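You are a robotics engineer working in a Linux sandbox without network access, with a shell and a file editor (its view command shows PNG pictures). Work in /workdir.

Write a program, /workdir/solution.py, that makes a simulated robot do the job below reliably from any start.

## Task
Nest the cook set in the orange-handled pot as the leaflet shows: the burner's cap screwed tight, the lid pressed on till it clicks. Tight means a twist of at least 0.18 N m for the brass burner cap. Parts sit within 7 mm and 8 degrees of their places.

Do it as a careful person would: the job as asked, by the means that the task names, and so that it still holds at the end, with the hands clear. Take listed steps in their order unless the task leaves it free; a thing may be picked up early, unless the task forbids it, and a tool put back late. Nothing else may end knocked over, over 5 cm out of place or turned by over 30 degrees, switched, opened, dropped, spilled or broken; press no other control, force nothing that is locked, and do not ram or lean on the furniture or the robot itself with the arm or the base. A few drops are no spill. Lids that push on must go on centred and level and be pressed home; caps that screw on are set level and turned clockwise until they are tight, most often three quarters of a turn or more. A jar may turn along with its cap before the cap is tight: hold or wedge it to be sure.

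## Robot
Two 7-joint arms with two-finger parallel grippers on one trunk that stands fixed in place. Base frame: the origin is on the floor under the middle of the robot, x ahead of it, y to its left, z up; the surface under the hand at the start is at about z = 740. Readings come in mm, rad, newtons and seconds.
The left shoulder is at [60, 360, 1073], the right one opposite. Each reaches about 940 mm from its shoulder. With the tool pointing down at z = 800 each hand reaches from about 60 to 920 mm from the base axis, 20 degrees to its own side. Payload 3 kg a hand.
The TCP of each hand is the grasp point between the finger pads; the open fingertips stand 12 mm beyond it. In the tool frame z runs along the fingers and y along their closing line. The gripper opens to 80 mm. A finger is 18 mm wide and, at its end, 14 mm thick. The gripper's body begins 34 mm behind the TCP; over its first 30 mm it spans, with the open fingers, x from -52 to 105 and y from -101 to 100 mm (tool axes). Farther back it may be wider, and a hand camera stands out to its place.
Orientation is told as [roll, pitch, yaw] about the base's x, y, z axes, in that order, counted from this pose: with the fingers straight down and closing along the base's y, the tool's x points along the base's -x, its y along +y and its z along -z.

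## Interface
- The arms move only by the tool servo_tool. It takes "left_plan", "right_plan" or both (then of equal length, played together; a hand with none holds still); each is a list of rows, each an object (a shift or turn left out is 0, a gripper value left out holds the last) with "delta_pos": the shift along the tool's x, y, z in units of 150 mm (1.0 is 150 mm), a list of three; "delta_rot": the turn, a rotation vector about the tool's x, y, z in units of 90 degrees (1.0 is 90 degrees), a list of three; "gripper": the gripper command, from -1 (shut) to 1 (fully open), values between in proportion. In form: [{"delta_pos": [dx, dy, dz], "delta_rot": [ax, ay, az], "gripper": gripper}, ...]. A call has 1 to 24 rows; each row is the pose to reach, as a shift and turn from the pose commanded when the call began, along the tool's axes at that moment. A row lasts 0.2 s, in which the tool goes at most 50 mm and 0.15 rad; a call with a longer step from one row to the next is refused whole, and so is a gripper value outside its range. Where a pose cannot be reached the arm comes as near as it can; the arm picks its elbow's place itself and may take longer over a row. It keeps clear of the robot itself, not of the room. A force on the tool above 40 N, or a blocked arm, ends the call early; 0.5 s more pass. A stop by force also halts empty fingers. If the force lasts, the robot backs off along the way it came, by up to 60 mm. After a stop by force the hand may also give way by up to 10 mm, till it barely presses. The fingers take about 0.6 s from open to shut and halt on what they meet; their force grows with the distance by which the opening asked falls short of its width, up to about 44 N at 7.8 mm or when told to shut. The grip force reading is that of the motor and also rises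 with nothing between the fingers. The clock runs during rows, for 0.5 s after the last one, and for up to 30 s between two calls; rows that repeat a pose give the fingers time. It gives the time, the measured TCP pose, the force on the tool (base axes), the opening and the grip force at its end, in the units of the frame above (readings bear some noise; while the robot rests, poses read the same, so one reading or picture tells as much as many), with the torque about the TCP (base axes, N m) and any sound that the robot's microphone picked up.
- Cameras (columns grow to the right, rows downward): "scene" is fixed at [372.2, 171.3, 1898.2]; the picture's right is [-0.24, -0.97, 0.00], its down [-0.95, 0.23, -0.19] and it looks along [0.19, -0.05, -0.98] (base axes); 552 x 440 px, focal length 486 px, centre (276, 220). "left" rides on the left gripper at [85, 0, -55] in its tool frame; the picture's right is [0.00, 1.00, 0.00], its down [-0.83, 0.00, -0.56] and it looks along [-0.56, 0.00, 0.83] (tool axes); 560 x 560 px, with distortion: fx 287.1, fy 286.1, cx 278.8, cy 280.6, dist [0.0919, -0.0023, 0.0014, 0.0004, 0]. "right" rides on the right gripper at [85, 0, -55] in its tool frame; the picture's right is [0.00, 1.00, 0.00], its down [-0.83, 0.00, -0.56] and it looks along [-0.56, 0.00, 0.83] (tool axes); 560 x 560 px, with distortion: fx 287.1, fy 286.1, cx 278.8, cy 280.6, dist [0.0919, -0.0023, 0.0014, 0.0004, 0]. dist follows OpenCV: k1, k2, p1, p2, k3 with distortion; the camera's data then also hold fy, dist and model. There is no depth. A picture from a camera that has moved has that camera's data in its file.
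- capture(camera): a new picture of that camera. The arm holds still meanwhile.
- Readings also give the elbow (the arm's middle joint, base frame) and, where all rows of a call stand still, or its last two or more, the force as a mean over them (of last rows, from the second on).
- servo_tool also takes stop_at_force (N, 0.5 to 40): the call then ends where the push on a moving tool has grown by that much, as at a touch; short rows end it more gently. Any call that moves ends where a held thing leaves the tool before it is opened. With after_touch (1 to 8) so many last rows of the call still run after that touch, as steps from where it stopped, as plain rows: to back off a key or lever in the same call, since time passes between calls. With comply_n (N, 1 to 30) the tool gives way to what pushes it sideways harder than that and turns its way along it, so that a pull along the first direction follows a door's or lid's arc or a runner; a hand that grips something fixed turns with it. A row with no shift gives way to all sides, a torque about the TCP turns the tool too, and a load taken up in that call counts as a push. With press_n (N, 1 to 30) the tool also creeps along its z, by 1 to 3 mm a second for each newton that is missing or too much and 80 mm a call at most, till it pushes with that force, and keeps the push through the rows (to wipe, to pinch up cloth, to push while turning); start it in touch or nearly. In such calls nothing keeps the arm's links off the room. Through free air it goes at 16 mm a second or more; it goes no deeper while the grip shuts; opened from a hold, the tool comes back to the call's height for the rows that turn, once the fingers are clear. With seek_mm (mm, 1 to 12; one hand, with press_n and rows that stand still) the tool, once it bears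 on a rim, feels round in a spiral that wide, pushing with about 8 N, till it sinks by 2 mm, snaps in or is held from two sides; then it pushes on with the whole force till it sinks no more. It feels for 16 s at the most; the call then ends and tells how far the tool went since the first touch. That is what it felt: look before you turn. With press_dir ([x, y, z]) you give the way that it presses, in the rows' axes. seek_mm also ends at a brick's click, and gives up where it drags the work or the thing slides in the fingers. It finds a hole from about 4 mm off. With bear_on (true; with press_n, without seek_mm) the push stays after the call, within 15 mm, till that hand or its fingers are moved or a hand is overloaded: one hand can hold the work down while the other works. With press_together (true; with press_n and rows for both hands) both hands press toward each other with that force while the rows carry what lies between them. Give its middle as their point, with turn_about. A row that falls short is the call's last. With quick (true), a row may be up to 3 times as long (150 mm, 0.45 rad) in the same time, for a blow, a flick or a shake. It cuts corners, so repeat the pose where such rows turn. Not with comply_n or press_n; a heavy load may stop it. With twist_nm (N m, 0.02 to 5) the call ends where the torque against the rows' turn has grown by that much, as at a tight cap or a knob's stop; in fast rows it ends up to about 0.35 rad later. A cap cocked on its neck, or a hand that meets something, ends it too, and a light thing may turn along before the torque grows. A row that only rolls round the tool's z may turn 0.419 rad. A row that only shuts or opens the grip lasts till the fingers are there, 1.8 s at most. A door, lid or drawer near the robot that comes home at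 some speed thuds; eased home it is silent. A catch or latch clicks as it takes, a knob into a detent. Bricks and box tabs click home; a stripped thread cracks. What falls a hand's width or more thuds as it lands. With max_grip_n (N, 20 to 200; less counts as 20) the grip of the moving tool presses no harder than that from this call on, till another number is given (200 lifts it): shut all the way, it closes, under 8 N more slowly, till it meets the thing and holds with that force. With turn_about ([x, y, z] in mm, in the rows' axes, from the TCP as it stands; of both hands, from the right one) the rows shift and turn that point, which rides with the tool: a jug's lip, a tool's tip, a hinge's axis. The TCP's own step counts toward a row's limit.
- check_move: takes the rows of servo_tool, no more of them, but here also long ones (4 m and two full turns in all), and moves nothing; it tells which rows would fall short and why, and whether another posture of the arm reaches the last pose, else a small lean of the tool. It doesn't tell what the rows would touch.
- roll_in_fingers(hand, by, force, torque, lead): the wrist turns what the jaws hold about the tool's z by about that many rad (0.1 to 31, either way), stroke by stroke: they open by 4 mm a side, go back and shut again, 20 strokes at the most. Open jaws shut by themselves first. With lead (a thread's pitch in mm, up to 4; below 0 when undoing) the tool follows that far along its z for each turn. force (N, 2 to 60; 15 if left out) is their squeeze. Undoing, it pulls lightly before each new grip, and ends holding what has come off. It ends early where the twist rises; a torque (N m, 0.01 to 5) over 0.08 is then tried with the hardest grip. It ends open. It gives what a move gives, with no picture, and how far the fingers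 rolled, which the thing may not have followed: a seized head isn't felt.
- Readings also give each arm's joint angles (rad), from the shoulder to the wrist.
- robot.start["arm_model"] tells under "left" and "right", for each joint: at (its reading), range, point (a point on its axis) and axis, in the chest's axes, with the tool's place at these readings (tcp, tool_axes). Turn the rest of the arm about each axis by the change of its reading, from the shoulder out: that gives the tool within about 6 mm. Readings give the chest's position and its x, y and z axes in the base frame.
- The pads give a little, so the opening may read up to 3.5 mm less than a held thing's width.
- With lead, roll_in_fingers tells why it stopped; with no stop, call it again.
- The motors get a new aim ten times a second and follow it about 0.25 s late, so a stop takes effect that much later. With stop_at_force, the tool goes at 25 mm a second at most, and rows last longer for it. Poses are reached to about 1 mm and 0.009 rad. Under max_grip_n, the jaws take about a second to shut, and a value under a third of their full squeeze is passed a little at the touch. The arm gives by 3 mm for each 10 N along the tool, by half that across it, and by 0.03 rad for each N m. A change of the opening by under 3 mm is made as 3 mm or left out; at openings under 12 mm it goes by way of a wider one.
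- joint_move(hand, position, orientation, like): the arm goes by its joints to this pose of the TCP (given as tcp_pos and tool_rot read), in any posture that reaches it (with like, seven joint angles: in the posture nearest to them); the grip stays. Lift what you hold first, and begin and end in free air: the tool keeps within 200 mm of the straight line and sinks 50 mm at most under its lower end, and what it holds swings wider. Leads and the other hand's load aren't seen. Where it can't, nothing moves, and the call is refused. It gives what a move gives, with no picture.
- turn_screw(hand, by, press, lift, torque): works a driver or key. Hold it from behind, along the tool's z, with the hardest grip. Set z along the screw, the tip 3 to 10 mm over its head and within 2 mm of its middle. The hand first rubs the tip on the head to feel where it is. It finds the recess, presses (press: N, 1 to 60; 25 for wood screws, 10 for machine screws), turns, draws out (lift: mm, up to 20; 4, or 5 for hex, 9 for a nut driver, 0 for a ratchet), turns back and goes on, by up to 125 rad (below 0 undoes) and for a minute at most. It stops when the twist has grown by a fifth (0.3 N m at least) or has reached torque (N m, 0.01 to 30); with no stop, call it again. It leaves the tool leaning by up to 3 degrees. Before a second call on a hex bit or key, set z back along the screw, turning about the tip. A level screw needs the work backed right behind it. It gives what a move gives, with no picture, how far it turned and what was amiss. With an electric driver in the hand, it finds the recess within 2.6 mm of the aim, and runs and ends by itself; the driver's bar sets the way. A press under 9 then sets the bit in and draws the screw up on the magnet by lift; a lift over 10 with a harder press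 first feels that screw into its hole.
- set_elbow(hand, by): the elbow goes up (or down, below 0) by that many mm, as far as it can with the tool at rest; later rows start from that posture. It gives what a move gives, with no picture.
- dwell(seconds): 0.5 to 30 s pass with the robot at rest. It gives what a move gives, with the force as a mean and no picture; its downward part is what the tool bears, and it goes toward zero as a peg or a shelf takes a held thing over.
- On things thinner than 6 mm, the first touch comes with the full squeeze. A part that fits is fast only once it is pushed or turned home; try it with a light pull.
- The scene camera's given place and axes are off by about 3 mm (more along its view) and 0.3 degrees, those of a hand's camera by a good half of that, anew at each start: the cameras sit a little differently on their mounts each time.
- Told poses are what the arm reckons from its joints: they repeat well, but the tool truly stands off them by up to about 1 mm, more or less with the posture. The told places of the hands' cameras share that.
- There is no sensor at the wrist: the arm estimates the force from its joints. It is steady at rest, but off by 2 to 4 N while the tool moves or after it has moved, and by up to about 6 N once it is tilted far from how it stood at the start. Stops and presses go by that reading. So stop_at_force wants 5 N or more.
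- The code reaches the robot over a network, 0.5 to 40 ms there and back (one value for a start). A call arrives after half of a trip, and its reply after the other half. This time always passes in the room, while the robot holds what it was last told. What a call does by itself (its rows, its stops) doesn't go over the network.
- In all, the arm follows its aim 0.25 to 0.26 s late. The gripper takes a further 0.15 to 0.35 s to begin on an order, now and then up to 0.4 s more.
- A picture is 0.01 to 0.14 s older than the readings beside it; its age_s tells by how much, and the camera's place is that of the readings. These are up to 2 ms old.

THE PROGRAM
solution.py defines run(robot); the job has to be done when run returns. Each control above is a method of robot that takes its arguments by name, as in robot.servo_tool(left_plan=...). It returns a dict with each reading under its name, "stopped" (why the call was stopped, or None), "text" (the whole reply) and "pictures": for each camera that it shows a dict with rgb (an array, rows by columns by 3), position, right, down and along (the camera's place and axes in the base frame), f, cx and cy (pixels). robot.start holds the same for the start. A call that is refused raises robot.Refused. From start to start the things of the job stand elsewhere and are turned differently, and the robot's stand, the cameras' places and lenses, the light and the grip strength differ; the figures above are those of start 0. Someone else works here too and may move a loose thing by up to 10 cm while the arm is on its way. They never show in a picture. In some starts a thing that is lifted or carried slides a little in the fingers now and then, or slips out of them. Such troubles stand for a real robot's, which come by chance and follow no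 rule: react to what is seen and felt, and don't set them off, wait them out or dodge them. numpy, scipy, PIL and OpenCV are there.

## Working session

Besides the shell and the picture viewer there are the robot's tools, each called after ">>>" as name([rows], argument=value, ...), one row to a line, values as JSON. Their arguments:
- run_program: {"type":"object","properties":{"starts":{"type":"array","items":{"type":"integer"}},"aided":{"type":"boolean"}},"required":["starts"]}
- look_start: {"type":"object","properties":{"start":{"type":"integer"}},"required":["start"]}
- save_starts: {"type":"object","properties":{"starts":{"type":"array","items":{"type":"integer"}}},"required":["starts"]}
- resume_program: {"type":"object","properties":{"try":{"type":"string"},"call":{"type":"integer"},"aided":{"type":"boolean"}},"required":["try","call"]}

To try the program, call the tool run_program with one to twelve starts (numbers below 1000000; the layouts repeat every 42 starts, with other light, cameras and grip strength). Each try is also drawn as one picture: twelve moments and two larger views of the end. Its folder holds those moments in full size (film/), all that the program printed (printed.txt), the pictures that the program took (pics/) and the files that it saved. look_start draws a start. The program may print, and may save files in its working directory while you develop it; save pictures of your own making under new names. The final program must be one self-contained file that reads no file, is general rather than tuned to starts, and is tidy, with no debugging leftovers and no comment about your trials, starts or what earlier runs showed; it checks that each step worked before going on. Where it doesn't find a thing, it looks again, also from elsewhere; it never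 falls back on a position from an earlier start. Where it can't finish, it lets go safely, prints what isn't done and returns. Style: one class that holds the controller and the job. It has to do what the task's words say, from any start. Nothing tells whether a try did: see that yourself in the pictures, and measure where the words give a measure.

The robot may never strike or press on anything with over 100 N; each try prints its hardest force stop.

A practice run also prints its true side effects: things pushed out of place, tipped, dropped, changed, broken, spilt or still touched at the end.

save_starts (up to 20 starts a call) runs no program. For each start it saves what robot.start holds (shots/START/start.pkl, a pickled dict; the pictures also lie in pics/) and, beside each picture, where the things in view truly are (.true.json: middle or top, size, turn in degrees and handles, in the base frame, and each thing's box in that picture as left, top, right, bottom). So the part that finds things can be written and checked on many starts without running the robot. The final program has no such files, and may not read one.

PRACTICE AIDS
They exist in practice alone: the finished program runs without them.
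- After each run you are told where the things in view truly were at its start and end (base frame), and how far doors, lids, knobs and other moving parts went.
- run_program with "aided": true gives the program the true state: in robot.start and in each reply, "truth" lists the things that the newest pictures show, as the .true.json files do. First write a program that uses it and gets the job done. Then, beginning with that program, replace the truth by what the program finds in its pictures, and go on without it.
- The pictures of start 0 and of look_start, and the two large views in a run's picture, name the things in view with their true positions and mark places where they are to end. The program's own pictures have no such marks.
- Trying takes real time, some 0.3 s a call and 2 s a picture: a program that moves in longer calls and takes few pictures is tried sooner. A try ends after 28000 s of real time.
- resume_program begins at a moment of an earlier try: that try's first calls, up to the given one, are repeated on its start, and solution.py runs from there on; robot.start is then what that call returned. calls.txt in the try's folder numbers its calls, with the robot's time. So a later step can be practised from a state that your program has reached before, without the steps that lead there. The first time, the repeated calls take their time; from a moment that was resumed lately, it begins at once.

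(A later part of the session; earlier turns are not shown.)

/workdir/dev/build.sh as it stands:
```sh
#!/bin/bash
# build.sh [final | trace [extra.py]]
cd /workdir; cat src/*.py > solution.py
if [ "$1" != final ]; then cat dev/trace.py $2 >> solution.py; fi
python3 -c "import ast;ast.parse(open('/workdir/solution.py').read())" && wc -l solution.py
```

>>> run_program(starts=[132,133,134,135,136,137,138,139,140,141,142,143])

```text
start 132: the program ran to its end; ended at 715 s after 375 calls; force stops 0; side effects: none; picture: runs/041_start132/film.png
truly, at the start (base frame, mm): orange-handled pot middle [568.0, -21.0, 795.0], turned 88.0 degrees; bright inner pot middle [601.0, 192.0, 790.0], turned -165.0 degrees; green camp bowl middle [581.0, -184.0, 786.0], turned 1.0 degrees; orange camp bowl middle [739.0, 444.0, 779.0], turned -51.0 degrees; brass spirit burner middle [830.0, -84.0, 774.0], turned -122.0 degrees; black simmer ring middle [810.0, 174.0, 761.0], turned -95.0 degrees; red windshield middle [574.0, 425.0, 773.0], turned 180.0 degrees; brass burner cap middle [843.0, 92.0, 761.0], turned -104.0 degrees; cook set lid middle [772.0, -253.0, 769.0], turned -102.0 degrees; cook set board middle [715.0, -10.0, 747.0], turned -89.0 degrees; green hiking shorts middle [579.0, -693.0, 773.0], its own corners (two of the hem, then the upper outer ends) [[531.0, -683.0, 741.0], [537.0, -800.0, 741.0], [646.0, -814.0, 745.0], [672.0, -665.0, 743.0]], the middle of its top edge [600.0, -769.0, 741.0], 19% lying open
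truly, at the end (base frame, mm): orange-handled pot middle [601.0, -13.0, 795.0], turned 86.0 degrees; bright inner pot middle [595.0, -12.0, 793.0], turned 179.0 degrees; green camp bowl middle [596.0, -12.0, 793.0], turned 8.0 degrees; orange camp bowl middle [597.0, -14.0, 793.0], turned -110.0 degrees; black simmer ring middle [597.0, -12.0, 809.0], turned -106.0 degrees; red windshield middle [600.0, -13.0, 795.0], turned 143.0 degrees; brass burner cap middle [597.0, -13.0, 807.0], turned -88.0 degrees; cook set lid middle [597.0, -13.0, 843.0], turned -90.0 degrees; green hiking shorts middle [579.0, -693.0, 773.0], its own corners (two of the hem, then the upper outer ends) [[531.0, -683.0, 741.0], [537.0, -800.0, 741.0], [646.0, -814.0, 745.0], [672.0, -665.0, 743.0]], the middle of its top edge [600.0, -769.0, 741.0], 19% lying open
Trouble: the windshield slipped out of the fingers
The set is nested, the cap tight and the lid home.

start 133: the program ran to its end; ended at 861 s after 448 calls; force stops 0; side effects: none; picture: runs/041_start133/film.png
truly, at the start (base frame, mm): orange-handled pot middle [579.0, 90.0, 795.0], turned -54.0 degrees; bright inner pot middle [607.0, 279.0, 790.0], turned -91.0 degrees; green camp bowl middle [546.0, -142.0, 786.0], turned -116.0 degrees; orange camp bowl middle [767.0, 379.0, 782.0], turned 94.0 degrees; brass spirit burner middle [744.0, 10.0, 774.0], turned 13.0 degrees; black simmer ring middle [762.0, 241.0, 761.0], turned -98.0 degrees; red windshield middle [716.0, 543.0, 775.0], turned -123.0 degrees; brass burner cap middle [736.0, -105.0, 761.0], turned -167.0 degrees; cook set lid middle [609.0, -342.0, 769.0], turned -7.0 degrees; cook set board middle [658.0, 87.0, 747.0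], turned -91.0 degrees
truly, at the end (base frame, mm): orange-handled pot middle [578.0, 91.0, 795.0], turned -55.0 degrees; bright inner pot middle [581.0, 93.0, 793.0], turned -109.0 degrees; green camp bowl middle [579.0, 93.0, 793.0], turned -119.0 degrees; orange camp bowl middle [580.0, 93.0, 793.0], turned 44.0 degrees; brass spirit burner middle [581.0, 92.0, 790.0], turned -56.0 degrees; black simmer ring middle [581.0, 93.0, 809.0], turned -102.0 degrees; red windshield middle [581.0, 92.0, 795.0], turned -167.0 degrees; brass burner cap middle [581.0, 92.0, 807.0], turned -42.0 degrees; cook set lid middle [580.0, 93.0, 843.0], turned 2.0 degrees; green hiking shorts middle [529.0, -593.0, 773.0], its own corners (two of the hem, then the upper outer ends) [[481.0, -583.0, 741.0], [487.0, -700.0, 741.0], [596.0, -714.0, 745.0], [622.0, -565.0, 743.0]], the middle of its top edge [550.0, -669.0, 741.0], 19% lying open
Trouble: the cap does not run down its thread
Trouble: the cap does not run down its thread
The set is nested, the cap tight and the lid home.

start 134: the program ran to its end; ended at 852 s after 421 calls; force stops 0; side effects: none; picture: runs/041_start134/film.png
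truly, at the start (base frame, mm): orange-handled pot middle [528.0, -10.0, 795.0], turned 2.0 degrees; bright inner pot middle [612.0, 172.0, 790.0], turned -90.0 degrees; green camp bowl middle [505.0, -212.0, 783.0], turned -126.0 degrees; orange camp bowl middle [815.0, 339.0, 782.0], turned -172.0 degrees; brass spirit burner middle [745.0, -35.0, 774.0], turned -25.0 degrees; black simmer ring middle [781.0, 168.0, 761.0], turned -112.0 degrees; red windshield middle [534.0, 402.0, 775.0], turned -66.0 degrees; brass burner cap middle [657.0, -89.0, 761.0], turned -166.0 degrees; cook set lid middle [659.0, -404.0, 769.0], turned -4.0 degrees; cook set board middle [668.0, -18.0, 747.0], turned -90.0 degrees
truly, at the end (base frame, mm): orange-handled pot middle [555.0, -5.0, 795.0], turned -3.0 degrees; bright inner pot middle [554.0, -1.0, 793.0], turned -115.0 degrees; green camp bowl middle [552.0, 0.0, 793.0], turned -142.0 degrees; orange camp bowl middle [554.0, 3.0, 793.0], turned 125.0 degrees; brass spirit burner middle [557.0, 0.0, 790.0], turned -113.0 degrees; black simmer ring middle [781.0, 168.0, 761.0], turned -112.0 degrees; red windshield middle [533.0, 403.0, 775.0], turned -65.0 degrees; brass burner cap middle [557.0, 0.0, 807.0], turned -83.0 degrees; cook set lid middle [659.0, -404.0, 769.0], turned -4.0 degrees; green hiking shorts middle [529.0, -693.0, 773.0], its own corners (two of the hem, then the upper outer ends) [[481.0, -683.0, 741.0], [487.0, -800.0, 741.0], [596.0, -814.0, 745.0], [622.0, -665.0, 743.0]], the middle of its top edge [550.0, -769.0, 741.0], 19% lying open
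Trouble: the cap does not run down its thread
Trouble: the cap does not run down its thread
Trouble: the cap does not run down its thread
Trouble: the cap does not run down its thread
Trouble: the cap does not run down its thread
Giving up: the cap does not run down its thread
Not done: tighten the cap, press the lid home, nest the ring, nest the windshield, nest the lid

start 135: the program ran to its end; ended at 771 s after 394 calls; force stops 0; side effects: none; picture: runs/041_start135/film.png
truly, at the start (base frame, mm): orange-handled pot middle [626.0, 23.0, 795.0], turned 92.0 degrees; bright inner pot middle [597.0, 228.0, 790.0], turned 74.0 degrees; green camp bowl middle [620.0, -163.0, 786.0], turned 39.0 degrees; orange camp bowl middle [810.0, 342.0, 782.0], turned -144.0 degrees; brass spirit burner middle [767.0, -84.0, 774.0], turned 4.0 degrees; black simmer ring middle [770.0, 36.0, 761.0], turned -152.0 degrees; red windshield middle [563.0, 390.0, 779.0], turned -57.0 degrees; brass burner cap middle [825.0, -169.0, 761.0], turned -166.0 degrees; cook set lid middle [776.0, -350.0, 769.0], turned -70.0 degrees; cook set board middle [707.0, 25.0, 747.0], turned -87.0 degrees
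truly, at the end (base frame, mm): orange-handled pot middle [626.0, 23.0, 795.0], turned 91.0 degrees; bright inner pot middle [623.0, 23.0, 793.0], turned 57.0 degrees; green camp bowl middle [624.0, 24.0, 793.0], turned -45.0 degrees; orange camp bowl middle [622.0, 22.0, 793.0], turned -180.0 degrees; brass spirit burner middle [621.0, 22.0, 790.0], turned 117.0 degrees; black simmer ring middle [621.0, 22.0, 809.0], turned -68.0 degrees; red windshield middle [623.0, 22.0, 795.0], turned -84.0 degrees; brass burner cap middle [621.0, 22.0, 807.0], turned 158.0 degrees; cook set lid middle [622.0, 23.0, 843.0], turned -66.0 degrees; green hiking shorts middle [579.0, -692.0, 773.0], its own corners (two of the hem, then the upper outer ends) [[532.0, -682.0, 741.0], [537.0, -799.0, 741.0], [646.0, -814.0, 745.0], [672.0, -665.0, 743.0]], the middle of its top edge [601.0, -769.0, 741.0], 19% lying open
Trouble: the green bowl slipped out of the fingers
Trouble: the windshield slipped out of the fingers
The set is nested, the cap tight and the lid home.

start 136: the program ran to its end; ended at 676 s after 353 calls; force stops 0; side effects: none; picture: runs/041_start136/film.png
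truly, at the start (base frame, mm): orange-handled pot middle [579.0, 10.0, 791.0], turned 160.0 degrees; bright inner pot middle [658.0, 203.0, 790.0], turned 101.0 degrees; green camp bowl middle [712.0, -183.0, 786.0], turned -175.0 degrees; orange camp bowl middle [916.0, 345.0, 782.0], turned -173.0 degrees; brass spirit burner middle [747.0, -2.0, 774.0], turned 47.0 degrees; black simmer ring middle [844.0, 150.0, 761.0], turned -150.0 degrees; red windshield middle [618.0, 427.0, 774.0], turned 25.0 degrees; brass burner cap middle [846.0, 2.0, 761.0], turned 5.0 degrees; cook set lid middle [701.0, -382.0, 769.0], turned 10.0 degrees; cook set board middle [757.0, 12.0, 747.0], turned -92.0 degrees
truly, at the end (base frame, mm): orange-handled pot middle [512.0, 8.0, 780.0], turned 165.0 degrees; bright inner pot middle [508.0, 5.0, 778.0], turned 81.0 degrees; green camp bowl middle [511.0, 7.0, 778.0], turned -158.0 degrees; orange camp bowl middle [511.0, 5.0, 778.0], turned 139.0 degrees; brass spirit burner middle [512.0, 4.0, 775.0], turned -135.0 degrees; black simmer ring middle [511.0, 4.0, 794.0], turned -165.0 degrees; red windshield middle [512.0, 3.0, 780.0], turned -18.0 degrees; brass burner cap middle [512.0, 4.0, 792.0], turned -16.0 degrees; cook set lid middle [511.0, 4.0, 828.0], turned 21.0 degrees
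The set is nested, the cap tight and the lid home.

start 137: the program ran to its end; ended at 587 s after 318 calls; force stops 0; side effects: none; picture: runs/041_start137/film.png
truly, at the start (base frame, mm): orange-handled pot middle [612.0, 84.0, 795.0], turned 2.0 degrees; bright inner pot middle [664.0, 253.0, 790.0], turned -92.0 degrees; green camp bowl middle [588.0, -108.0, 786.0], turned 22.0 degrees; orange camp bowl middle [789.0, 448.0, 782.0], turned 45.0 degrees; brass spirit burner middle [836.0, -14.0, 774.0], turned 99.0 degrees; black simmer ring middle [790.0, 238.0, 761.0], turned -62.0 degrees; red windshield middle [562.0, 443.0, 777.0], turned 85.0 degrees; brass burner cap middle [774.0, -160.0, 761.0], turned 56.0 degrees; cook set lid middle [770.0, -327.0, 769.0], turned -147.0 degrees; cook set board middle [713.0, 61.0, 747.0], turned -92.0 degrees
truly, at the end (base frame, mm): orange-handled pot middle [612.0, 83.0, 795.0], turned 2.0 degrees; bright inner pot middle [611.0, 86.0, 793.0], turned -103.0 degrees; green camp bowl middle [611.0, 87.0, 793.0], turned 29.0 degrees; orange camp bowl middle [612.0, 86.0, 793.0], turned 7.0 degrees; brass spirit burner middle [612.0, 85.0, 790.0], turned -6.0 degrees; black simmer ring middle [612.0, 85.0, 809.0], turned -75.0 degrees; red windshield middle [612.0, 86.0, 795.0], turned 53.0 degrees; brass burner cap middle [612.0, 85.0, 807.0], turned 135.0 degrees; cook set lid middle [612.0, 86.0, 843.0], turned -140.0 degrees; green hiking shorts middle [579.0, -642.0, 773.0], its own corners (two of the hem, then the upper outer ends) [[532.0, -632.0, 741.0], [537.0, -749.0, 741.0], [646.0, -764.0, 745.0], [672.0, -615.0, 743.0]], the middle of its top edge [601.0, -719.0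, 741.0], 19% lying open
The set is nested, the cap tight and the lid home.

start 138: the program ran to its end; ended at 879 s after 456 calls; force stops 0; side effects: none; picture: runs/041_start138/film.png
truly, at the start (base frame, mm): orange-handled pot middle [621.0, 21.0, 795.0], turned 82.0 degrees; bright inner pot middle [650.0, 210.0, 790.0], turned -110.0 degrees; green camp bowl middle [647.0, -195.0, 786.0], turned 100.0 degrees; orange camp bowl middle [838.0, 322.0, 782.0], turned 13.0 degrees; brass spirit burner middle [750.0, -65.0, 774.0], turned -175.0 degrees; black simmer ring middle [824.0, 81.0, 761.0], turned 129.0 degrees; red windshield middle [641.0, 430.0, 777.0], turned 6.0 degrees; brass burner cap middle [878.0, -192.0, 761.0], turned -80.0 degrees; cook set lid middle [820.0, -413.0, 769.0], turned -173.0 degrees; cook set board middle [766.0, 19.0, 747.0], turned -92.0 degrees
truly, at the end (base frame, mm): orange-handled pot middle [651.0, 19.0, 795.0], turned 91.0 degrees; bright inner pot middle [647.0, 20.0, 793.0], turned -122.0 degrees; green camp bowl middle [647.0, 20.0, 793.0], turned 109.0 degrees; orange camp bowl middle [648.0, 19.0, 793.0], turned -22.0 degrees; brass spirit burner middle [648.0, 20.0, 790.0], turned 158.0 degrees; black simmer ring middle [648.0, 19.0, 809.0], turned 19.0 degrees; red windshield middle [649.0, 18.0, 795.0], turned -36.0 degrees; brass burner cap middle [648.0, 20.0, 807.0], turned -80.0 degrees; cook set lid middle [648.0, 19.0, 843.0], turned -170.0 degrees
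Trouble: the fingers did not get round the cap
Trouble: the lid slipped out of the fingers
The set is nested, the cap tight and the lid home.

start 139: the program ran to its end; ended at 630 s after 322 calls; force stops 0; side effects: none; picture: runs/041_start139/film.png
truly, at the start (base frame, mm): orange-handled pot middle [635.0, -10.0, 795.0], turned -90.0 degrees; bright inner pot middle [576.0, 177.0, 790.0], turned -116.0 degrees; green camp bowl middle [608.0, -195.0, 786.0], turned -90.0 degrees; orange camp bowl middle [812.0, 372.0, 782.0], turned 154.0 degrees; brass spirit burner middle [792.0, -60.0, 774.0], turned 151.0 degrees; black simmer ring middle [763.0, 165.0, 761.0], turned 137.0 degrees; red windshield middle [523.0, 423.0, 773.0], turned -125.0 degrees; brass burner cap middle [729.0, -219.0, 761.0], turned -180.0 degrees; cook set lid middle [723.0, -395.0, 769.0], turned 65.0 degrees; cook set board middle [668.0, -10.0, 747.0], turned -90.0 degrees
truly, at the end (base frame, mm): orange-handled pot middle [635.0, -11.0, 795.0], turned -90.0 degrees; bright inner pot middle [638.0, -11.0, 793.0], turned -124.0 degrees; green camp bowl middle [638.0, -11.0, 793.0], turned -82.0 degrees; orange camp bowl middle [638.0, -10.0, 793.0], turned 117.0 degrees; brass spirit burner middle [638.0, -10.0, 790.0], turned -32.0 degrees; black simmer ring middle [638.0, -9.0, 809.0], turned 133.0 degrees; red windshield middle [638.0, -10.0, 795.0], turned -148.0 degrees; brass burner cap middle [638.0, -10.0, 807.0], turned -100.0 degrees; cook set lid middle [638.0, -11.0, 843.0], turned 70.0 degrees; green hiking shorts middle [529.0, -692.0, 773.0], its own corners (two of the hem, then the upper outer ends) [[482.0, -682.0, 741.0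], [487.0, -799.0, 741.0], [596.0, -814.0, 745.0], [622.0, -665.0, 743.0]], the middle of its top edge [551.0, -769.0, 741.0], 19% lying open
Trouble: the windshield slipped out of the fingers
The set is nested, the cap tight and the lid home.

start 140: the program ran to its end; ended at 726 s after 374 calls; force stops 0; side effects: none; picture: runs/041_start140/film.png
truly, at the start (base frame, mm): orange-handled pot middle [564.0, -23.0, 795.0], turned -77.0 degrees; bright inner pot middle [613.0, 180.0, 790.0], turned -90.0 degrees; green camp bowl middle [638.0, -190.0, 786.0], turned 3.0 degrees; orange camp bowl middle [807.0, 324.0, 782.0], turned 106.0 degrees; brass spirit burner middle [774.0, -83.0, 774.0], turned -83.0 degrees; black simmer ring middle [740.0, 194.0, 761.0], turned 126.0 degrees; red windshield middle [632.0, 429.0, 779.0], turned -167.0 degrees; brass burner cap middle [750.0, -176.0, 761.0], turned 98.0 degrees; cook set lid middle [580.0, -376.0, 769.0], turned -42.0 degrees; cook set board middle [668.0, -10.0, 747.0], turned -90.0 degrees
truly, at the end (base frame, mm): orange-handled pot middle [565.0, -22.0, 795.0], turned -78.0 degrees; bright inner pot middle [566.0, -19.0, 793.0], turned -111.0 degrees; green camp bowl middle [568.0, -21.0, 793.0], turned 13.0 degrees; orange camp bowl middle [568.0, -22.0, 793.0], turned 64.0 degrees; brass spirit burner middle [568.0, -23.0, 790.0], turned 173.0 degrees; black simmer ring middle [568.0, -23.0, 809.0], turned 145.0 degrees; red windshield middle [570.0, -23.0, 795.0], turned 163.0 degrees; brass burner cap middle [568.0, -23.0, 807.0], turned 175.0 degrees; cook set lid middle [568.0, -21.0, 843.0], turned -37.0 degrees; green hiking shorts middle [529.0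, -692.0, 773.0], its own corners (two of the hem, then the upper outer ends) [[482.0, -682.0, 741.0], [487.0, -799.0, 741.0], [596.0, -814.0, 745.0], [622.0, -665.0, 743.0]], the middle of its top edge [551.0, -769.0, 741.0], 19% lying open
Trouble: the ring slipped out of the fingers
Trouble: the windshield slipped out of the fingers
The set is nested, the cap tight and the lid home.

start 141: the program ran to its end; ended at 610 s after 320 calls; force stops 0; side effects: none; picture: runs/041_start141/film.png
truly, at the start (base frame, mm): orange-handled pot middle [686.0, 22.0, 795.0], turned -89.0 degrees; bright inner pot middle [660.0, 212.0, 790.0], turned -89.0 degrees; green camp bowl middle [561.0, -142.0, 783.0], turned -103.0 degrees; orange camp bowl middle [835.0, 356.0, 782.0], turned -115.0 degrees; brass spirit burner middle [818.0, 21.0, 774.0], turned -121.0 degrees; black simmer ring middle [835.0, 227.0, 761.0], turned -105.0 degrees; red windshield middle [613.0, 444.0, 779.0], turned -59.0 degrees; brass burner cap middle [848.0, -156.0, 761.0], turned -179.0 degrees; cook set lid middle [775.0, -383.0, 769.0], turned 52.0 degrees; cook set board middle [720.0, 23.0, 747.0], turned -89.0 degrees
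truly, at the end (base frame, mm): orange-handled pot middle [686.0, 24.0, 795.0], turned -89.0 degrees; bright inner pot middle [689.0, 23.0, 793.0], turned -99.0 degrees; green camp bowl middle [687.0, 24.0, 793.0], turned -111.0 degrees; orange camp bowl middle [688.0, 23.0, 793.0], turned -144.0 degrees; brass spirit burner middle [689.0, 23.0, 790.0], turned -25.0 degrees; black simmer ring middle [688.0, 24.0, 809.0], turned -137.0 degrees; red windshield middle [688.0, 24.0, 795.0], turned -89.0 degrees; brass burner cap middle [689.0, 23.0, 807.0], turned -170.0 degrees; cook set lid middle [689.0, 24.0, 843.0], turned 64.0 degrees; green hiking shorts middle [579.0, -642.0, 773.0], its own corners (two of the hem, then the upper outer ends) [[532.0, -632.0, 741.0], [537.0, -749.0, 741.0], [646.0, -764.0, 745.0], [672.0, -615.0, 743.0]], the middle of its top edge [601.0, -719.0, 741.0], 19% lying open
The set is nested, the cap tight and the lid home.

start 142: the program ran to its end; ended at 621 s after 323 calls; force stops 0; side effects: none; picture: runs/041_start142/film.png
truly, at the start (base frame, mm): orange-handled pot middle [599.0, 38.0, 795.0], turned 125.0 degrees; bright inner pot middle [519.0, 237.0, 790.0], turned 12.0 degrees; green camp bowl middle [602.0, -153.0, 786.0], turned -89.0 degrees; orange camp bowl middle [721.0, 449.0, 782.0], turned -15.0 degrees; brass spirit burner middle [766.0, 12.0, 774.0], turned 0.0 degrees; black simmer ring middle [706.0, 208.0, 761.0], turned 171.0 degrees; red windshield middle [556.0, 421.0, 779.0], turned 82.0 degrees; brass burner cap middle [789.0, -108.0, 761.0], turned -39.0 degrees; cook set lid middle [721.0, -334.0, 769.0], turned 30.0 degrees; cook set board middle [658.0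, 33.0, 747.0], turned -89.0 degrees
truly, at the end (base frame, mm): orange-handled pot middle [660.0, 63.0, 795.0], turned 127.0 degrees; bright inner pot middle [657.0, 59.0, 793.0], turned 4.0 degrees; green camp bowl middle [658.0, 59.0, 793.0], turned -81.0 degrees; orange camp bowl middle [657.0, 61.0, 793.0], turned -55.0 degrees; brass spirit burner middle [656.0, 60.0, 790.0], turned 49.0 degrees; black simmer ring middle [656.0, 60.0, 809.0], turned 171.0 degrees; red windshield middle [659.0, 61.0, 795.0], turned 51.0 degrees; brass burner cap middle [656.0, 60.0, 807.0], turned -141.0 degrees; cook set lid middle [657.0, 61.0, 843.0], turned 33.0 degrees; green hiking shorts middle [529.0, -642.0, 773.0], its own corners (two of the hem, then the upper outer ends) [[482.0, -632.0, 741.0], [487.0, -749.0, 741.0], [596.0, -764.0, 745.0], [622.0, -615.0, 743.0]], the middle of its top edge [551.0, -719.0, 741.0], 19% lying open
Trouble: the views of the pot do not agree
The set is nested, the cap tight and the lid home.

start 143: the program ran to its end; ended at 669 s after 358 calls; force stops 0; side effects: none; picture: runs/041_start143/film.png
truly, at the start (base frame, mm): orange-handled pot middle [592.0, 124.0, 795.0], turned 94.0 degrees; bright inner pot middle [673.0, 294.0, 790.0], turned -90.0 degrees; green camp bowl middle [649.0, -91.0, 786.0], turned 82.0 degrees; orange camp bowl middle [868.0, 423.0, 782.0], turned -37.0 degrees; brass spirit burner middle [828.0, -16.0, 774.0], turned -146.0 degrees; black simmer ring middle [850.0, 233.0, 761.0], turned -89.0 degrees; red windshield middle [648.0, 512.0, 779.0], turned 71.0 degrees; brass burner cap middle [750.0, 81.0, 761.0], turned -166.0 degrees; cook set lid middle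 [737.0, -347.0, 767.0], turned -112.0 degrees; cook set board middle [728.0, 104.0, 747.0], turned -90.0 degrees
truly, at the end (base frame, mm): orange-handled pot middle [610.0, 126.0, 795.0], turned 101.0 degrees; bright inner pot middle [604.0, 126.0, 793.0], turned -92.0 degrees; green camp bowl middle [605.0, 126.0, 793.0], turned 91.0 degrees; orange camp bowl middle [606.0, 127.0, 793.0], turned -62.0 degrees; brass spirit burner middle [606.0, 125.0, 790.0], turned 15.0 degrees; black simmer ring middle [605.0, 125.0, 809.0], turned -112.0 degrees; red windshield middle [607.0, 125.0, 795.0], turned 36.0 degrees; brass burner cap middle [606.0, 125.0, 807.0], turned -110.0 degrees; cook set lid middle [607.0, 125.0, 843.0], turned -65.0 degrees; green hiking shorts middle [579.0, -593.0, 773.0], its own corners (two of the hem, then the upper outer ends) [[531.0, -583.0, 741.0], [537.0, -700.0, 741.0], [646.0, -714.0, 745.0], [672.0, -565.0, 743.0]], the middle of its top edge [600.0, -669.0, 741.0], 19% lying open
The set is nested, the cap tight and the lid home.
```

```bash
cd /workdir; cat dev/trace.py; grep -h -E "twist|stroke" runs/039_start116/trace.txt | head -30
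```

```text
# ---- dev tracing
import json as _json, time as _time, traceback as _tb
_out=open('trace.txt','w',buffering=1); _print=print
def print(*a):
    _print(*a,file=_out)
    if str(a[0]).startswith(('Trouble','Not done','Giving','The set','TRUE','END','Traceback')) or 'CAPTURN' in a[1:2]: _print(*a)
np.set_printoptions(precision=1, suppress=True, linewidth=200)
_N={'orange-handled pot':'pot','bright inner pot':'inner pot','green camp bowl':'green bowl','orange camp bowl':'orange bowl','brass spirit burner':'burner','black simmer ring':'ring','red windshield':'windshield','brass burner cap':'cap','cook set lid':'lid'}
class _Robot:
    def __init__(s,r): s.r=r; s.start=r.start; s.Refused=r.Refused; s.n=0; s.truth={}; s.yaw={}; s.pics=0
    def __getattr__(s,k):
        f=getattr(s.r,k)
        def g(**a):
            s.n+=1; r=f(**a)
            for x in r.get('truth') or []:
                if x['name'] in _N:
                    c=np.array(x['centre'],float)
                    if x['name'].startswith('orange-h'): y=np.radians(x['yaw']); c[:2]+=3.5*np.array([-np.sin(y),np.cos(y)])
                    s.truth[_N[x['name']]]=(c,x['tilt']); s.yaw[_N[x['name']]]=x['yaw']
            if k=='servo_tool' and ((r['stopped'] and 'as much as was asked' not in r['stopped'] and 'amount asked' not in r['stopped']) or r.get('heard') or 'seek_mm' in a): print('   [%d] stop:'%s.n,(r['stopped'] or '')[:140],'| heard',r.get('heard'), 'SEEK' if 'seek_mm' in a else '')
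            return r
        return g
def s_up(p): return p.foot[2]>500
def _f(p): return '%s t%.1f'%(p.foot,np.degrees(np.arccos(np.clip(p.axis[2],-1,1))) if s_up(p) else np.degrees(np.arccos(np.clip(-p.axis[2],-1,1))))
class _Traced(CookSet):
    log=[]
    def say(s,*a): print('[%d %.0fs]'%(s.robot.n,s.state['clock']),*a)
    def err(s,n,p):
        if n not in s.robot.truth: return ''
        c,t=s.robot.truth[n]; return 'err %s T%d'%(p.foot+p.axis*PARTS[n].height/2-c,t)
    def look(s,h):
        v=super().look(h); s.robot.pics+=1
        s.log.append(dict(hand=h,call=s.robot.n,p=v['tool'][0].tolist(),R=v['tool'][1].tolist(),gap=s.state[h+'_finger_gap'],mount=s.mount[h].tolist(),mounts={k:m.tolist() for k,m in s.mount.items()},wood={k:np.array(m).tolist() for k,m in s.wood.items()},held=s.held and [s.held[1],s.held[2].foot.tolist(),s.held[2].axis.tolist()],where={n:[p.foot.tolist(),p.axis.tolist()] for n,p in s.where.items()},nested=list(s.nested),board=s.board and [s.board[0].tolist(),s.board[1].tolist()],truth={n:[c.tolist(),t] for n,(c,t) in s.robot.truth.items()}))
        return v
    def refine(s,*a,**k):
        r=super().refine(*a,**k); s.last=r[1]; return r
    def check_hold(s):
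        if s.held and not s.holds(s.held.hand,s.held.width):
            import inspect
            print('Trouble: SLIP',s.held[1],[f.function for f in inspect.stack()[1:6] if f.function not in ('persist','fill')],'call',s.robot.n)
        super().check_hold()
    def untangle(s,h,limit=0.9):
        q=s.state[h+'_joint angles']; s.q3=max(getattr(s,'q3',0),abs(q[2]))
        if abs(q[2])>limit: s.say('UNTANGLE',h,np.array(q),limit,bool(s.held and s.held[0]==h))
        super().untangle(h,limit)
    def turn_over(s):
        s.say('TURNOVER'); super().turn_over(); s.say(' handed',[(h,s.state[h+'_joint angles']) for h in SIDE])
    def drag(s,h,n):
        s.say('DRAG',s.off_axis(n)); super().drag(h,n)
    def find_fallen(s,n,c):
        r=super().find_fallen(n,c); s.say('FALLEN',n,r,_f(s.where[n]),s.err(n,s.where[n])); return r
    def search_heap(s,*a):
        r=super().search_heap(*a); s.say(' heap',_f(r[0]),'%.2f'%r[1]); return r
    def survey(s):
        super().survey(); s.say('survey',{n:_f(p) for n,p in s.where.items() if n not in s.nested[1:]})
    def locate(s,v,n):
        r=super().locate(v,n)
        if n!='pot' or r>1.5: s.say(' locate',n,_f(s.where[n]),'off %.1f sc %.2f'%(r,s.last),s.err(n,s.where[n]))
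        return r
    def calibrate(s,h):
        super().calibrate(h); s.say('calib',h,s.mount[h][:3],np.degrees(s.mount[h][3:])*10,_f(s.where['pot']),s.err('pot',s.where['pot']))
    def plan_grip(s,n,ignore=()):
        r=super().plan_grip(n,ignore)
        if ignore: return r
        s.say('GRIP',n,r[0][0],'yaw %.2f side %d slant %.2f'%r[0][1:],r[1],'%.1f'%r[2]); return r
    def plan_spot(s,o):
        r=super().plan_spot(o); s.say(' spot',r[0].foot,'from',o); return r
    def rel(s):
        T=s.robot.truth
        if 'pot' not in T: return ''
        P=T['pot'][0]
        return 'TRUE '+' '.join('%s(%.0f,%.0f%s)'%(n[:3],*(T[n][0]-P)[:2],'' if T[n][1]<2 else ' t%d'%T[n][1]) for n in list(PARTS)[1:] if n in T and np.linalg.norm((T[n][0]-P)[:2])<50)
    def see_load(s,v):
        b=s.held[2]; p=super().see_load(v); s.say(' load',s.held[1],'was',_f(b),'now',_f(s.held[2]),'sc %.2f gap %.1f'%(s.last,s.state[s.held[0]+'_finger_gap']),p and s.err(s.held[1],p)); return p
    def confirm(s,v,ns,b=()):
        o=[]
        for n in ns:
            super().confirm(v,[n],b); o.append('%s(%.1f,%.1f|%.2f)'%(n[:3],*s.off_axis(n)[:2],s.last))
        s.say(' nest',*o,'' if b else s.rel())
    def aim(s,n):
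        r=super().aim(n); s.aimed=r[0]; return r
    def release(s,p):
        h=s.held[0]; s.say(' release over aim',s.tool(h)[0]-getattr(s,'aimed',0),'F',np.array(s.state[h+'_force']),'gap',s.state[h+'_finger_gap'],'grip',s.state[h+'_gripper_force']); super().release(p)
    def seated(s,h,n):
        r=super().seated(h,n); s.say('SEAT',n,r,'sc %.2f'%s.last,r and s.err(n,s.where[n])); return r
    def nudge(s,h,n):
        s.say(' NUDGE',n); super().nudge(h,n)
    def slide(s,h,n):
        s.say(' SLIDE',n); super().slide(h,n)
    def press(s,h,f):
        a=s.tool(h)[0]; super().press(h,f)
        if f>21: s.say('  press',f,a,'->',s.tool(h)[0]-a,'F',np.array(s.state[h+'_force']))
    def twist(s,h,a,l):
        r=super().twist(h,a,l); s.sinks=getattr(s,'sinks',[])+['%.1f'%r]; return r
    def screw_stroke(s,h):
        r=super().screw_stroke(h); s.say('  stroke',getattr(s,'sinks',''),s.where['cap'].foot); s.sinks=[]; return r
    def tighten_cap(s):
        try: super().tighten_cap()
        finally: s.say('  tighten',getattr(s,'sinks','')); s.sinks=[]
    def feel(s,h,p,a,step=2.0):
        r=super().feel(h,p,a,step)
        if r and not s.held: s.say('  touch at',s.tool(h)[0]-p)
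        return r
    def resists(s,h):
        f=s.push(h); r=super().resists(h); s.sinks=getattr(s,'sinks',[])+['%s@%.0fN'%(r,f)]; return r
    def hindrance(s,p,m=0.0):
        r=super().hindrance(p,m)
        if r>0.3 and not s.held: s.say(' hindrance %.1f'%r)
        return r
    def run_cap_down(s):
        Y=s.robot.yaw
        if not s.turned: s.rel0=Y.get('cap',0)-Y.get('burner',0)
        super().run_cap_down()
    def true_up(s):
        super().true_up(); Y=s.robot.yaw
        if s.nested[-1]=='cap' and Y: s.say('CAPTURN',720+(s.rel0-Y['cap']+Y['burner'])%360)
_Base=_Traced
def _summary(j):
    P=j.robot.truth.get('pot')
    print(j.rel()); print('END calls',j.robot.n,'pics',j.robot.pics,'clock %.0f cpu %.0f q3 %.1f'%(j.state['clock'],_time.process_time(),getattr(j,'q3',0)))
def run(robot):
    j=_Traced(_Robot(robot))
    try: _work(j)
    except Exception: print(_tb.format_exc()[-1500:])
    _json.dump(j.log,open('log.json','w')); _summary(j)
def _work(j): j.work()
[224 430s]   stroke ['0.7', '0.5', '0.3'] [638.1 -11.  803.5]
[237 461s]   stroke ['0.6', '0.4', '0.8'] [638.2 -11.  801.7]
[250 493s]   stroke ['0.5', '0.5', '0.4'] [638.4 -10.7 800.3]
[261 519s]   stroke ['0.2'] [638.7 -10.3 800.2]
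```

```bash
cd /workdir && grep -h -E "  stroke" runs/03[69]_start*/trace.txt | sed -E 's/.*stroke (\[[^]]*\]).*/\1/' | tr -d "'" | paste -sd' ' | fold -w 200; dev/build.sh trace
```

```text
[0.6, 0.4, 0.8] [0.7, 0.5, 0.5] [0.5, 0.8, 0.5] [0.4, 0.0] [0.3, 0.5, 0.9] [0.8, 0.5, 0.5] [0.6, 0.8, 0.5] [0.2] [0.4, 0.5, 0.5] [0.7, 0.5, 0.3] [0.3, 0.5, 0.4] [0.4, -0.1] [0.7, 0.5, 0.5] [0.7, 0.5, 
0.5] [0.6, 0.5, 0.6] [0.1] [0.4, 0.5, 0.6] [0.4, 0.5, 0.4] [0.4, 0.7, 0.4] [-0.2] [0.5, 0.6, 0.4] [0.9, 0.5, 0.4] [0.7, 0.5, 0.5] [0.3, 0.3] [0.7, 0.5, 0.4] [0.6, 0.7, 0.5] [0.9, 0.4, 0.8] [0.3, 0.2] 
[0.5, 0.4, 0.5] [0.5, 0.5, 0.5] [0.5, 0.5, 0.5] [0.1] [0.4, 0.3, 0.5] [0.3, 0.5, 0.4] [0.2, 0.4, 0.4] [-0.0, 0.1] [0.4, 0.6, 0.5] [0.3, 0.8, 0.3] [0.2, 0.9, 0.4] [0.1] [0.5, 0.6, 0.5] [0.6, 0.4, 0.5] 
[0.4, 0.7, 0.5] [0.3, 0.1] [0.7, 0.5, 0.7] [0.4, 0.5, 0.9] [0.4, 0.7, 0.6] [0.2] [0.5, 0.3, 0.8] [0.3, 0.5, 0.7] [0.6, 0.7, 0.3] [0.4, 0.0] [0.6, 0.5, 0.7] [0.9, 0.5, 0.5] [0.7, 0.5, 0.4] [0.2] [0.6, 
0.5, 0.7] [0.6, 0.6, 0.5] [0.9, 0.5, 0.5] [0.4, 0.1] [0.5, 0.5, 0.6] [0.6, 0.7, 0.7] [0.6, 0.8, 0.6] [0.4, 0.1] [0.8, 0.5, 0.5] [0.6, 0.4, 0.6] [0.4, 0.6, 0.6] [0.2] [0.3, 0.4, 0.4] [0.3, 0.3, 0.5] [0
.6, 0.4, 0.4] [-0.1] [0.4, 0.6, 0.5] [0.5, 0.6, 0.5] [0.6, 0.6, 0.6] [0.3, -0.0] [0.7, 0.5, 0.3] [0.6, 0.4, 0.8] [0.5, 0.5, 0.4] [0.2] [0.6, 0.7, 0.4] [1.0, 0.5, 0.5] [0.7, 0.7, 0.6] [0.5, 0.4, 0.6] [
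0.3] [0.6, 0.8, 0.5] [0.9, 0.6, 0.4] [0.8, 0.5, 0.5] [0.3, 0.0] [0.5, 0.7, 0.5] [0.8, 0.5, 0.5] [0.4, 0.5, 0.4] [0.1]
1526 solution.py
```

>>> run_program(starts=[133,134,138], aided=true)

```text
start 133: the program ran to its end; ended at 575 s after 316 calls; force stops 0; side effects: none; picture: runs/042_start133/film.png
truly, at the start (base frame, mm): orange-handled pot middle [579.0, 90.0, 795.0], turned -54.0 degrees; bright inner pot middle [607.0, 279.0, 790.0], turned -91.0 degrees; green camp bowl middle [546.0, -142.0, 786.0], turned -116.0 degrees; orange camp bowl middle [767.0, 379.0, 782.0], turned 94.0 degrees; brass spirit burner middle [744.0, 10.0, 774.0], turned 13.0 degrees; black simmer ring middle [762.0, 241.0, 761.0], turned -98.0 degrees; red windshield middle [716.0, 543.0, 775.0], turned -123.0 degrees; brass burner cap middle [736.0, -105.0, 761.0], turned -167.0 degrees; cook set lid middle [609.0, -342.0, 769.0], turned -7.0 degrees; cook set board middle [658.0, 87.0, 747.0], turned -91.0 degrees
truly, at the end (base frame, mm): orange-handled pot middle [579.0, 88.0, 795.0], turned -54.0 degrees; bright inner pot middle [579.0, 92.0, 793.0], turned -106.0 degrees; green camp bowl middle [581.0, 92.0, 793.0], turned -107.0 degrees; orange camp bowl middle [580.0, 91.0, 793.0], turned 63.0 degrees; brass spirit burner middle [581.0, 92.0, 790.0], turned -101.0 degrees; black simmer ring middle [581.0, 92.0, 809.0], turned -103.0 degrees; red windshield middle [583.0, 90.0, 795.0], turned -167.0 degrees; brass burner cap middle [581.0, 92.0, 807.0], turned -87.0 degrees; cook set lid middle [581.0, 90.0, 843.0], turned 29.0 degrees; green hiking shorts middle [529.0, -593.0, 773.0], its own corners (two of the hem, then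 the upper outer ends) [[481.0, -583.0, 741.0], [487.0, -700.0, 741.0], [596.0, -714.0, 745.0], [622.0, -565.0, 743.0]], the middle of its top edge [550.0, -669.0, 741.0], 19% lying open
[229 426s] CAPTURN 875.0
[240 444s] CAPTURN 889.0
The set is nested, the cap tight and the lid home.
TRUE inn(-3,2) gre(-1,2) ora(-2,1) bur(-1,2) cap(-1,2) rin(-1,2) win(1,-0) lid(-1,-0)
END calls 316 pics 63 clock 575 cpu 37 q3 0.8

start 134: the program ran to its end; ended at 818 s after 409 calls; force stops 0; side effects: none; picture: runs/042_start134/film.png
truly, at the start (base frame, mm): orange-handled pot middle [528.0, -10.0, 795.0], turned 2.0 degrees; bright inner pot middle [612.0, 172.0, 790.0], turned -90.0 degrees; green camp bowl middle [505.0, -212.0, 783.0], turned -126.0 degrees; orange camp bowl middle [815.0, 339.0, 782.0], turned -172.0 degrees; brass spirit burner middle [745.0, -35.0, 774.0], turned -25.0 degrees; black simmer ring middle [781.0, 168.0, 761.0], turned -112.0 degrees; red windshield middle [534.0, 402.0, 775.0], turned -66.0 degrees; brass burner cap middle [657.0, -89.0, 761.0], turned -166.0 degrees; cook set lid middle [659.0, -404.0, 769.0], turned -4.0 degrees; cook set board middle [668.0, -18.0, 747.0], turned -90.0 degrees
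truly, at the end (base frame, mm): orange-handled pot middle [556.0, -6.0, 795.0], turned -3.0 degrees; bright inner pot middle [556.0, -2.0, 793.0], turned -114.0 degrees; green camp bowl middle [556.0, -1.0, 793.0], turned -140.0 degrees; orange camp bowl middle [557.0, -1.0, 793.0], turned 129.0 degrees; brass spirit burner middle [560.0, -6.0, 790.0], turned 34.0 degrees; black simmer ring middle [781.0, 168.0, 761.0], turned -112.0 degrees; red windshield middle [533.0, 403.0, 775.0], turned -65.0 degrees; brass burner cap middle [560.0, -6.0, 807.0], turned 69.0 degrees; cook set lid middle [659.0, -404.0, 769.0], turned -4.0 degrees; green hiking shorts middle [529.0, -693.0, 773.0], its own corners (two of the hem, then the upper outer ends) [[481.0, -683.0, 741.0], [487.0, -800.0, 741.0], [596.0, -814.0, 745.0], [622.0, -665.0, 743.0]], the middle of its top edge [550.0, -769.0, 741.0], 19% lying open
Trouble: the cap does not run down its thread
Trouble: the fingers did not get round the cap
Trouble: the fingers did not get round the cap
Trouble: the fingers did not get round the cap
Trouble: the cap does not run down its thread
Giving up: the cap does not run down its thread
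Not done: tighten the cap, press the lid home, nest the ring, nest the windshield, nest the lid
TRUE inn(-0,1) gre(-0,2) ora(1,2) bur(4,-3) cap(4,-3)
END calls 409 pics 87 clock 818 cpu 71 q3 1.1

start 138: the program ran to its end; ended at 888 s after 461 calls; force stops 0; side effects: none; picture: runs/042_start138/film.png
truly, at the start (base frame, mm): orange-handled pot middle [621.0, 21.0, 795.0], turned 82.0 degrees; bright inner pot middle [650.0, 210.0, 790.0], turned -110.0 degrees; green camp bowl middle [647.0, -195.0, 786.0], turned 100.0 degrees; orange camp bowl middle [838.0, 322.0, 782.0], turned 13.0 degrees; brass spirit burner middle [750.0, -65.0, 774.0], turned -175.0 degrees; black simmer ring middle [824.0, 81.0, 761.0], turned 129.0 degrees; red windshield middle [641.0, 430.0, 777.0], turned 6.0 degrees; brass burner cap middle [878.0, -192.0, 761.0], turned -80.0 degrees; cook set lid middle [820.0, -413.0, 769.0], turned -173.0 degrees; cook set board middle [766.0, 19.0, 747.0], turned -92.0 degrees
truly, at the end (base frame, mm): orange-handled pot middle [649.0, 22.0, 795.0], turned 86.0 degrees; bright inner pot middle [643.0, 22.0, 793.0], turned -121.0 degrees; green camp bowl middle [644.0, 22.0, 793.0], turned 109.0 degrees; orange camp bowl middle [645.0, 22.0, 793.0], turned -21.0 degrees; brass spirit burner middle [646.0, 22.0, 790.0], turned -48.0 degrees; black simmer ring middle [645.0, 21.0, 809.0], turned 36.0 degrees; red windshield middle [646.0, 22.0, 795.0], turned -36.0 degrees; brass burner cap middle [646.0, 22.0, 807.0], turned -105.0 degrees; cook set lid middle [646.0, 22.0, 843.0], turned -167.0 degrees
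Trouble: SLIP orange bowl ['move', 'travel', 'aim', 'aim', 'put_in'] call 108
Trouble: the orange bowl slipped out of the fingers
Trouble: SLIP cap ['move', 'rise', 'pick', 'nest'] call 237
Trouble: the cap slipped out of the fingers
[338 663s] CAPTURN 874.0
[378 727s] CAPTURN 889.0
The set is nested, the cap tight and the lid home.
TRUE inn(-3,-0) gre(-2,-0) ora(-1,-0) bur(0,-0) cap(0,-0) rin(-1,-1) win(0,-0) lid(0,-0)
END calls 461 pics 107 clock 888 cpu 95 q3 0.8
```

```bash
cd /workdir && grep -n -A70 "GRIP cap" runs/042_start134/trace.txt | cut -c1-230 | head -110; echo; grep -E "stroke|calib" runs/042_start133/trace.txt runs/042_start138/trace.txt | cut -c1-200
```

```text
45:[156 281s] GRIP cap right yaw 2.35 side 1 slant -0.30 False 1.7
46-[159 288s]  locate cap [656.9 -89.1 755. ] t0.0 off 1.0 sc 0.85 err [-0.1 -0.1  0.5] T0
47-[161 290s]  locate cap [656.6 -88.3 755. ] t0.0 off 0.9 sc 0.87 err [-0.4  0.7  0.5] T0
48-[166 298s]  load cap was [ 3.2 -0.  18.1] t17.3 now [ 5.7 -0.3 17. ] t16.4 sc 0.90 gap 53.4 err [ 1.6 -1.6 -0.3] T0
49-[166 298s]  spot [ 678. -108.  755.] from [658.5 -89.6 862.2]
50-[169 306s]  release over aim [ 120.3 -106.1  -44.5] F [-0.2  1.5  0.5] gap 53.4 grip 30.9
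51:[171 309s] GRIP cap right yaw 1.70 side 1 slant 0.00 True 0.4
52-[174 313s]  locate cap [ 677.7 -106.9  755. ] t0.0 off 1.2 sc 0.88 err [ 0.7 -0.9  0.5] T0
53-[176 314s]  locate cap [ 677.8 -106.8  755. ] t0.0 off 0.2 sc 0.88 err [ 0.8 -0.8  0.5] T0
54-[182 325s]  load cap was [ 0.  -0.1 16.6] t0.1 now [ 0.9 -0.5 16.7] t0.8 sc 0.74 gap 53.0 err [ 0.4 -1.  -0.1] T0
55-[182 325s]  nest pot(0.0,0.0|0.71) bur(0.8,-3.0|0.91) 
56-[185 333s]  release over aim [0.8 0.7 0.1] F [-0.1  0.5 -0.3] gap 53.0 grip 31.5
57-[190 338s] SEAT cap True sc 0.87 err [ 0.9 -0.3 -0.5] T0
58-[192 339s]  nest cap(0.4,-1.3|0.87) TRUE inn(-1,-0) gre(-1,2) ora(-0,1) bur(-0,-1) cap(-0,-1)
59-[203 364s]   stroke ['0.3', '0.4', '0.4'] [558.   -4.1 803.9]
60-[215 393s]   stroke ['0.2', '0.3', '0.6'] [558.4  -4.5 802.8]
61-[228 424s]   stroke ['0.2', '0.5', '0.4'] [558.2  -4.6 801.7]
62-[240 454s]   stroke ['-0.1', '0.3', '-0.1'] [558.3  -4.5 801.6]
63-[252 484s]   stroke ['-0.3', '-0.0', '0.1'] [558.9  -4.4 801.8]
64-[264 514s]   stroke ['-0.1', '-0.1', '-0.0'] [559.4  -4.5 802. ]
65-[277 546s]   stroke ['-0.1', '-0.0', '0.2'] [559.7  -4.9 801.9]
66-[290 578s]   stroke ['-0.1', '-0.0', '0.1'] [560.4  -5.2 801.9]
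67-Trouble: the cap does not run down its thread
68-[303 598s] UNTANGLE right [ 1.2 -0.6 -1.1  2.2 -0.5  1.5  0.3] 0.9 False
69-[311 610s] survey {'ring': '[781.3 166.8 755. ] t0.0', 'windshield': '[538.  396.4 750.7] t14.7', 'lid': '[ 659.  -403.4  755. ] t0.0', 'pot': '[557.1  -3.5 755. ] t0.0'}
70-[313 622s]  nest cap(3.3,-3.9|0.87) TRUE inn(-0,-0) gre(-0,2) ora(1,1) bur(5,-4) cap(5,-4)
71-[317 634s]   touch at [ 0.8  0.1 13.8]
72-Trouble: the fingers did not get round the cap
73-[318 636s] UNTANGLE right [-0.3  0.8  1.   1.9 -0.8  0.9 -2.8] 0.9 False
74-[338 665s] survey {'ring': '[781.4 166.7 755. ] t0.0', 'windshield': '[537.2 395.9 750.8] t13.7', 'lid': '[ 659.5 -403.4  755. ] t0.0', 'pot': '[557.   -3.3 755. ] t0.0'}
75-[340 674s]  nest cap(3.4,-3.8|0.85) TRUE inn(-0,-0) gre(-0,2) ora(1,1) bur(5,-3) cap(5,-3)
76-[344 686s]   touch at [ 0.7 -0.8 14. ]
77-Trouble: the fingers did not get round the cap
78-[345 688s] UNTANGLE right [-0.3  0.8  1.   1.9 -0.8  0.9 -2.8] 0.9 False
79-[365 717s] survey {'ring': '[781.6 166.3 755. ] t0.0', 'windshield': '[537.4 395.8 751.1] t14.1', 'lid': '[ 659.6 -403.4  755. ] t0.0', 'pot': '[556.5  -4.1 755. ] t0.0'}
80-[367 730s]  nest cap(3.6,-3.7|0.85) TRUE inn(-0,-0) gre(-0,2) ora(1,2) bur(5,-3) cap(5,-3)
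81-[371 742s]   touch at [ 0.7 -0.6 14.5]
82-Trouble: the fingers did not get round the cap
83-[372 743s] UNTANGLE right [-0.3  0.8  1.   1.9 -0.8  0.9 -2.8] 0.9 False
84-[392 773s] survey {'ring': '[781.7 166.2 755. ] t0.0', 'windshield': '[537.4 395.9 750.5] t14.1', 'lid': '[ 659.7 -403.3  755. ] t0.0', 'pot': '[556.8  -3.2 755. ] t0.0'}
85-[394 782s]  nest cap(3.6,-3.4|0.84) TRUE inn(-0,-0) gre(-0,2) ora(1,2) bur(5,-3) cap(5,-3)
86-[407 812s]   stroke ['-0.2', '-0.1', '-0.1'] [560.2  -6.5 802.3]
87-Trouble: the cap does not run down its thread
88-Giving up: the cap does not run down its thread
89-Not done: tighten the cap, press the lid home, nest the ring, nest the windshield, nest the lid
90-TRUE inn(-0,1) gre(-0,2) ora(1,2) bur(4,-3) cap(4,-3)
91-END calls 409 pics 87 clock 818 cpu 71 q3 1.1

runs/042_start133/trace.txt:[29 61s] calib left [-2.4 -1.7  2.9] [-0.6  0.7  0.2] [581.   93.1 755. ] t0.0 err [-0.8  1.1  0. ] T0
runs/042_start133/trace.txt:[39 83s] calib right [-2.   1.8  1.5] [ 0.4 -0.5 -0.2] [582.8  92.2 755. ] t0.0 err [1.  0.1 0. ] T0
runs/042_start133/trace.txt:[162 293s]   stroke ['0.5', '0.3', '0.5'] [583.8  91.4 803.7]
runs/042_start133/trace.txt:[174 323s]   stroke ['0.3', '0.4', '0.2'] [584.   91.2 802.8]
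runs/042_start133/trace.txt:[186 353s]   stroke ['0.7', '0.4', '0.4'] [583.6  91.3 801.3]
runs/042_start133/trace.txt:[196 377s]   stroke ['-0.0'] [583.7  90.5 801.3]
runs/042_start138/trace.txt:[47 98s] calib left [ 1.1 -0.  -3.5] [ 0.  -0.1 -0. ] [646.1  22.2 755. ] t0.0 err [-0.4 -0.1  0. ] T0
runs/042_start138/trace.txt:[57 120s] calib right [ 0.4 -0.9 -1.8] [ 0.6 -0.2 -0.2] [646.4  21.5 755. ] t0.0 err [-0.1 -0.8  0. ] T0
runs/042_start138/trace.txt:[298 572s]   stroke ['0.6', '0.7', '0.5'] [647.3  21.4 803.2]
runs/042_start138/trace.txt:[311 603s]   stroke ['0.9', '0.7', '0.7'] [646.6  21.2 800.9]
runs/042_start138/trace.txt:[324 634s]   stroke ['0.8', '0.6', '0.7'] [645.8  20.7 800.2]
runs/042_start138/trace.txt:[335 660s]   stroke ['0.4', '0.1'] [646.5  20.3 800.2]
```

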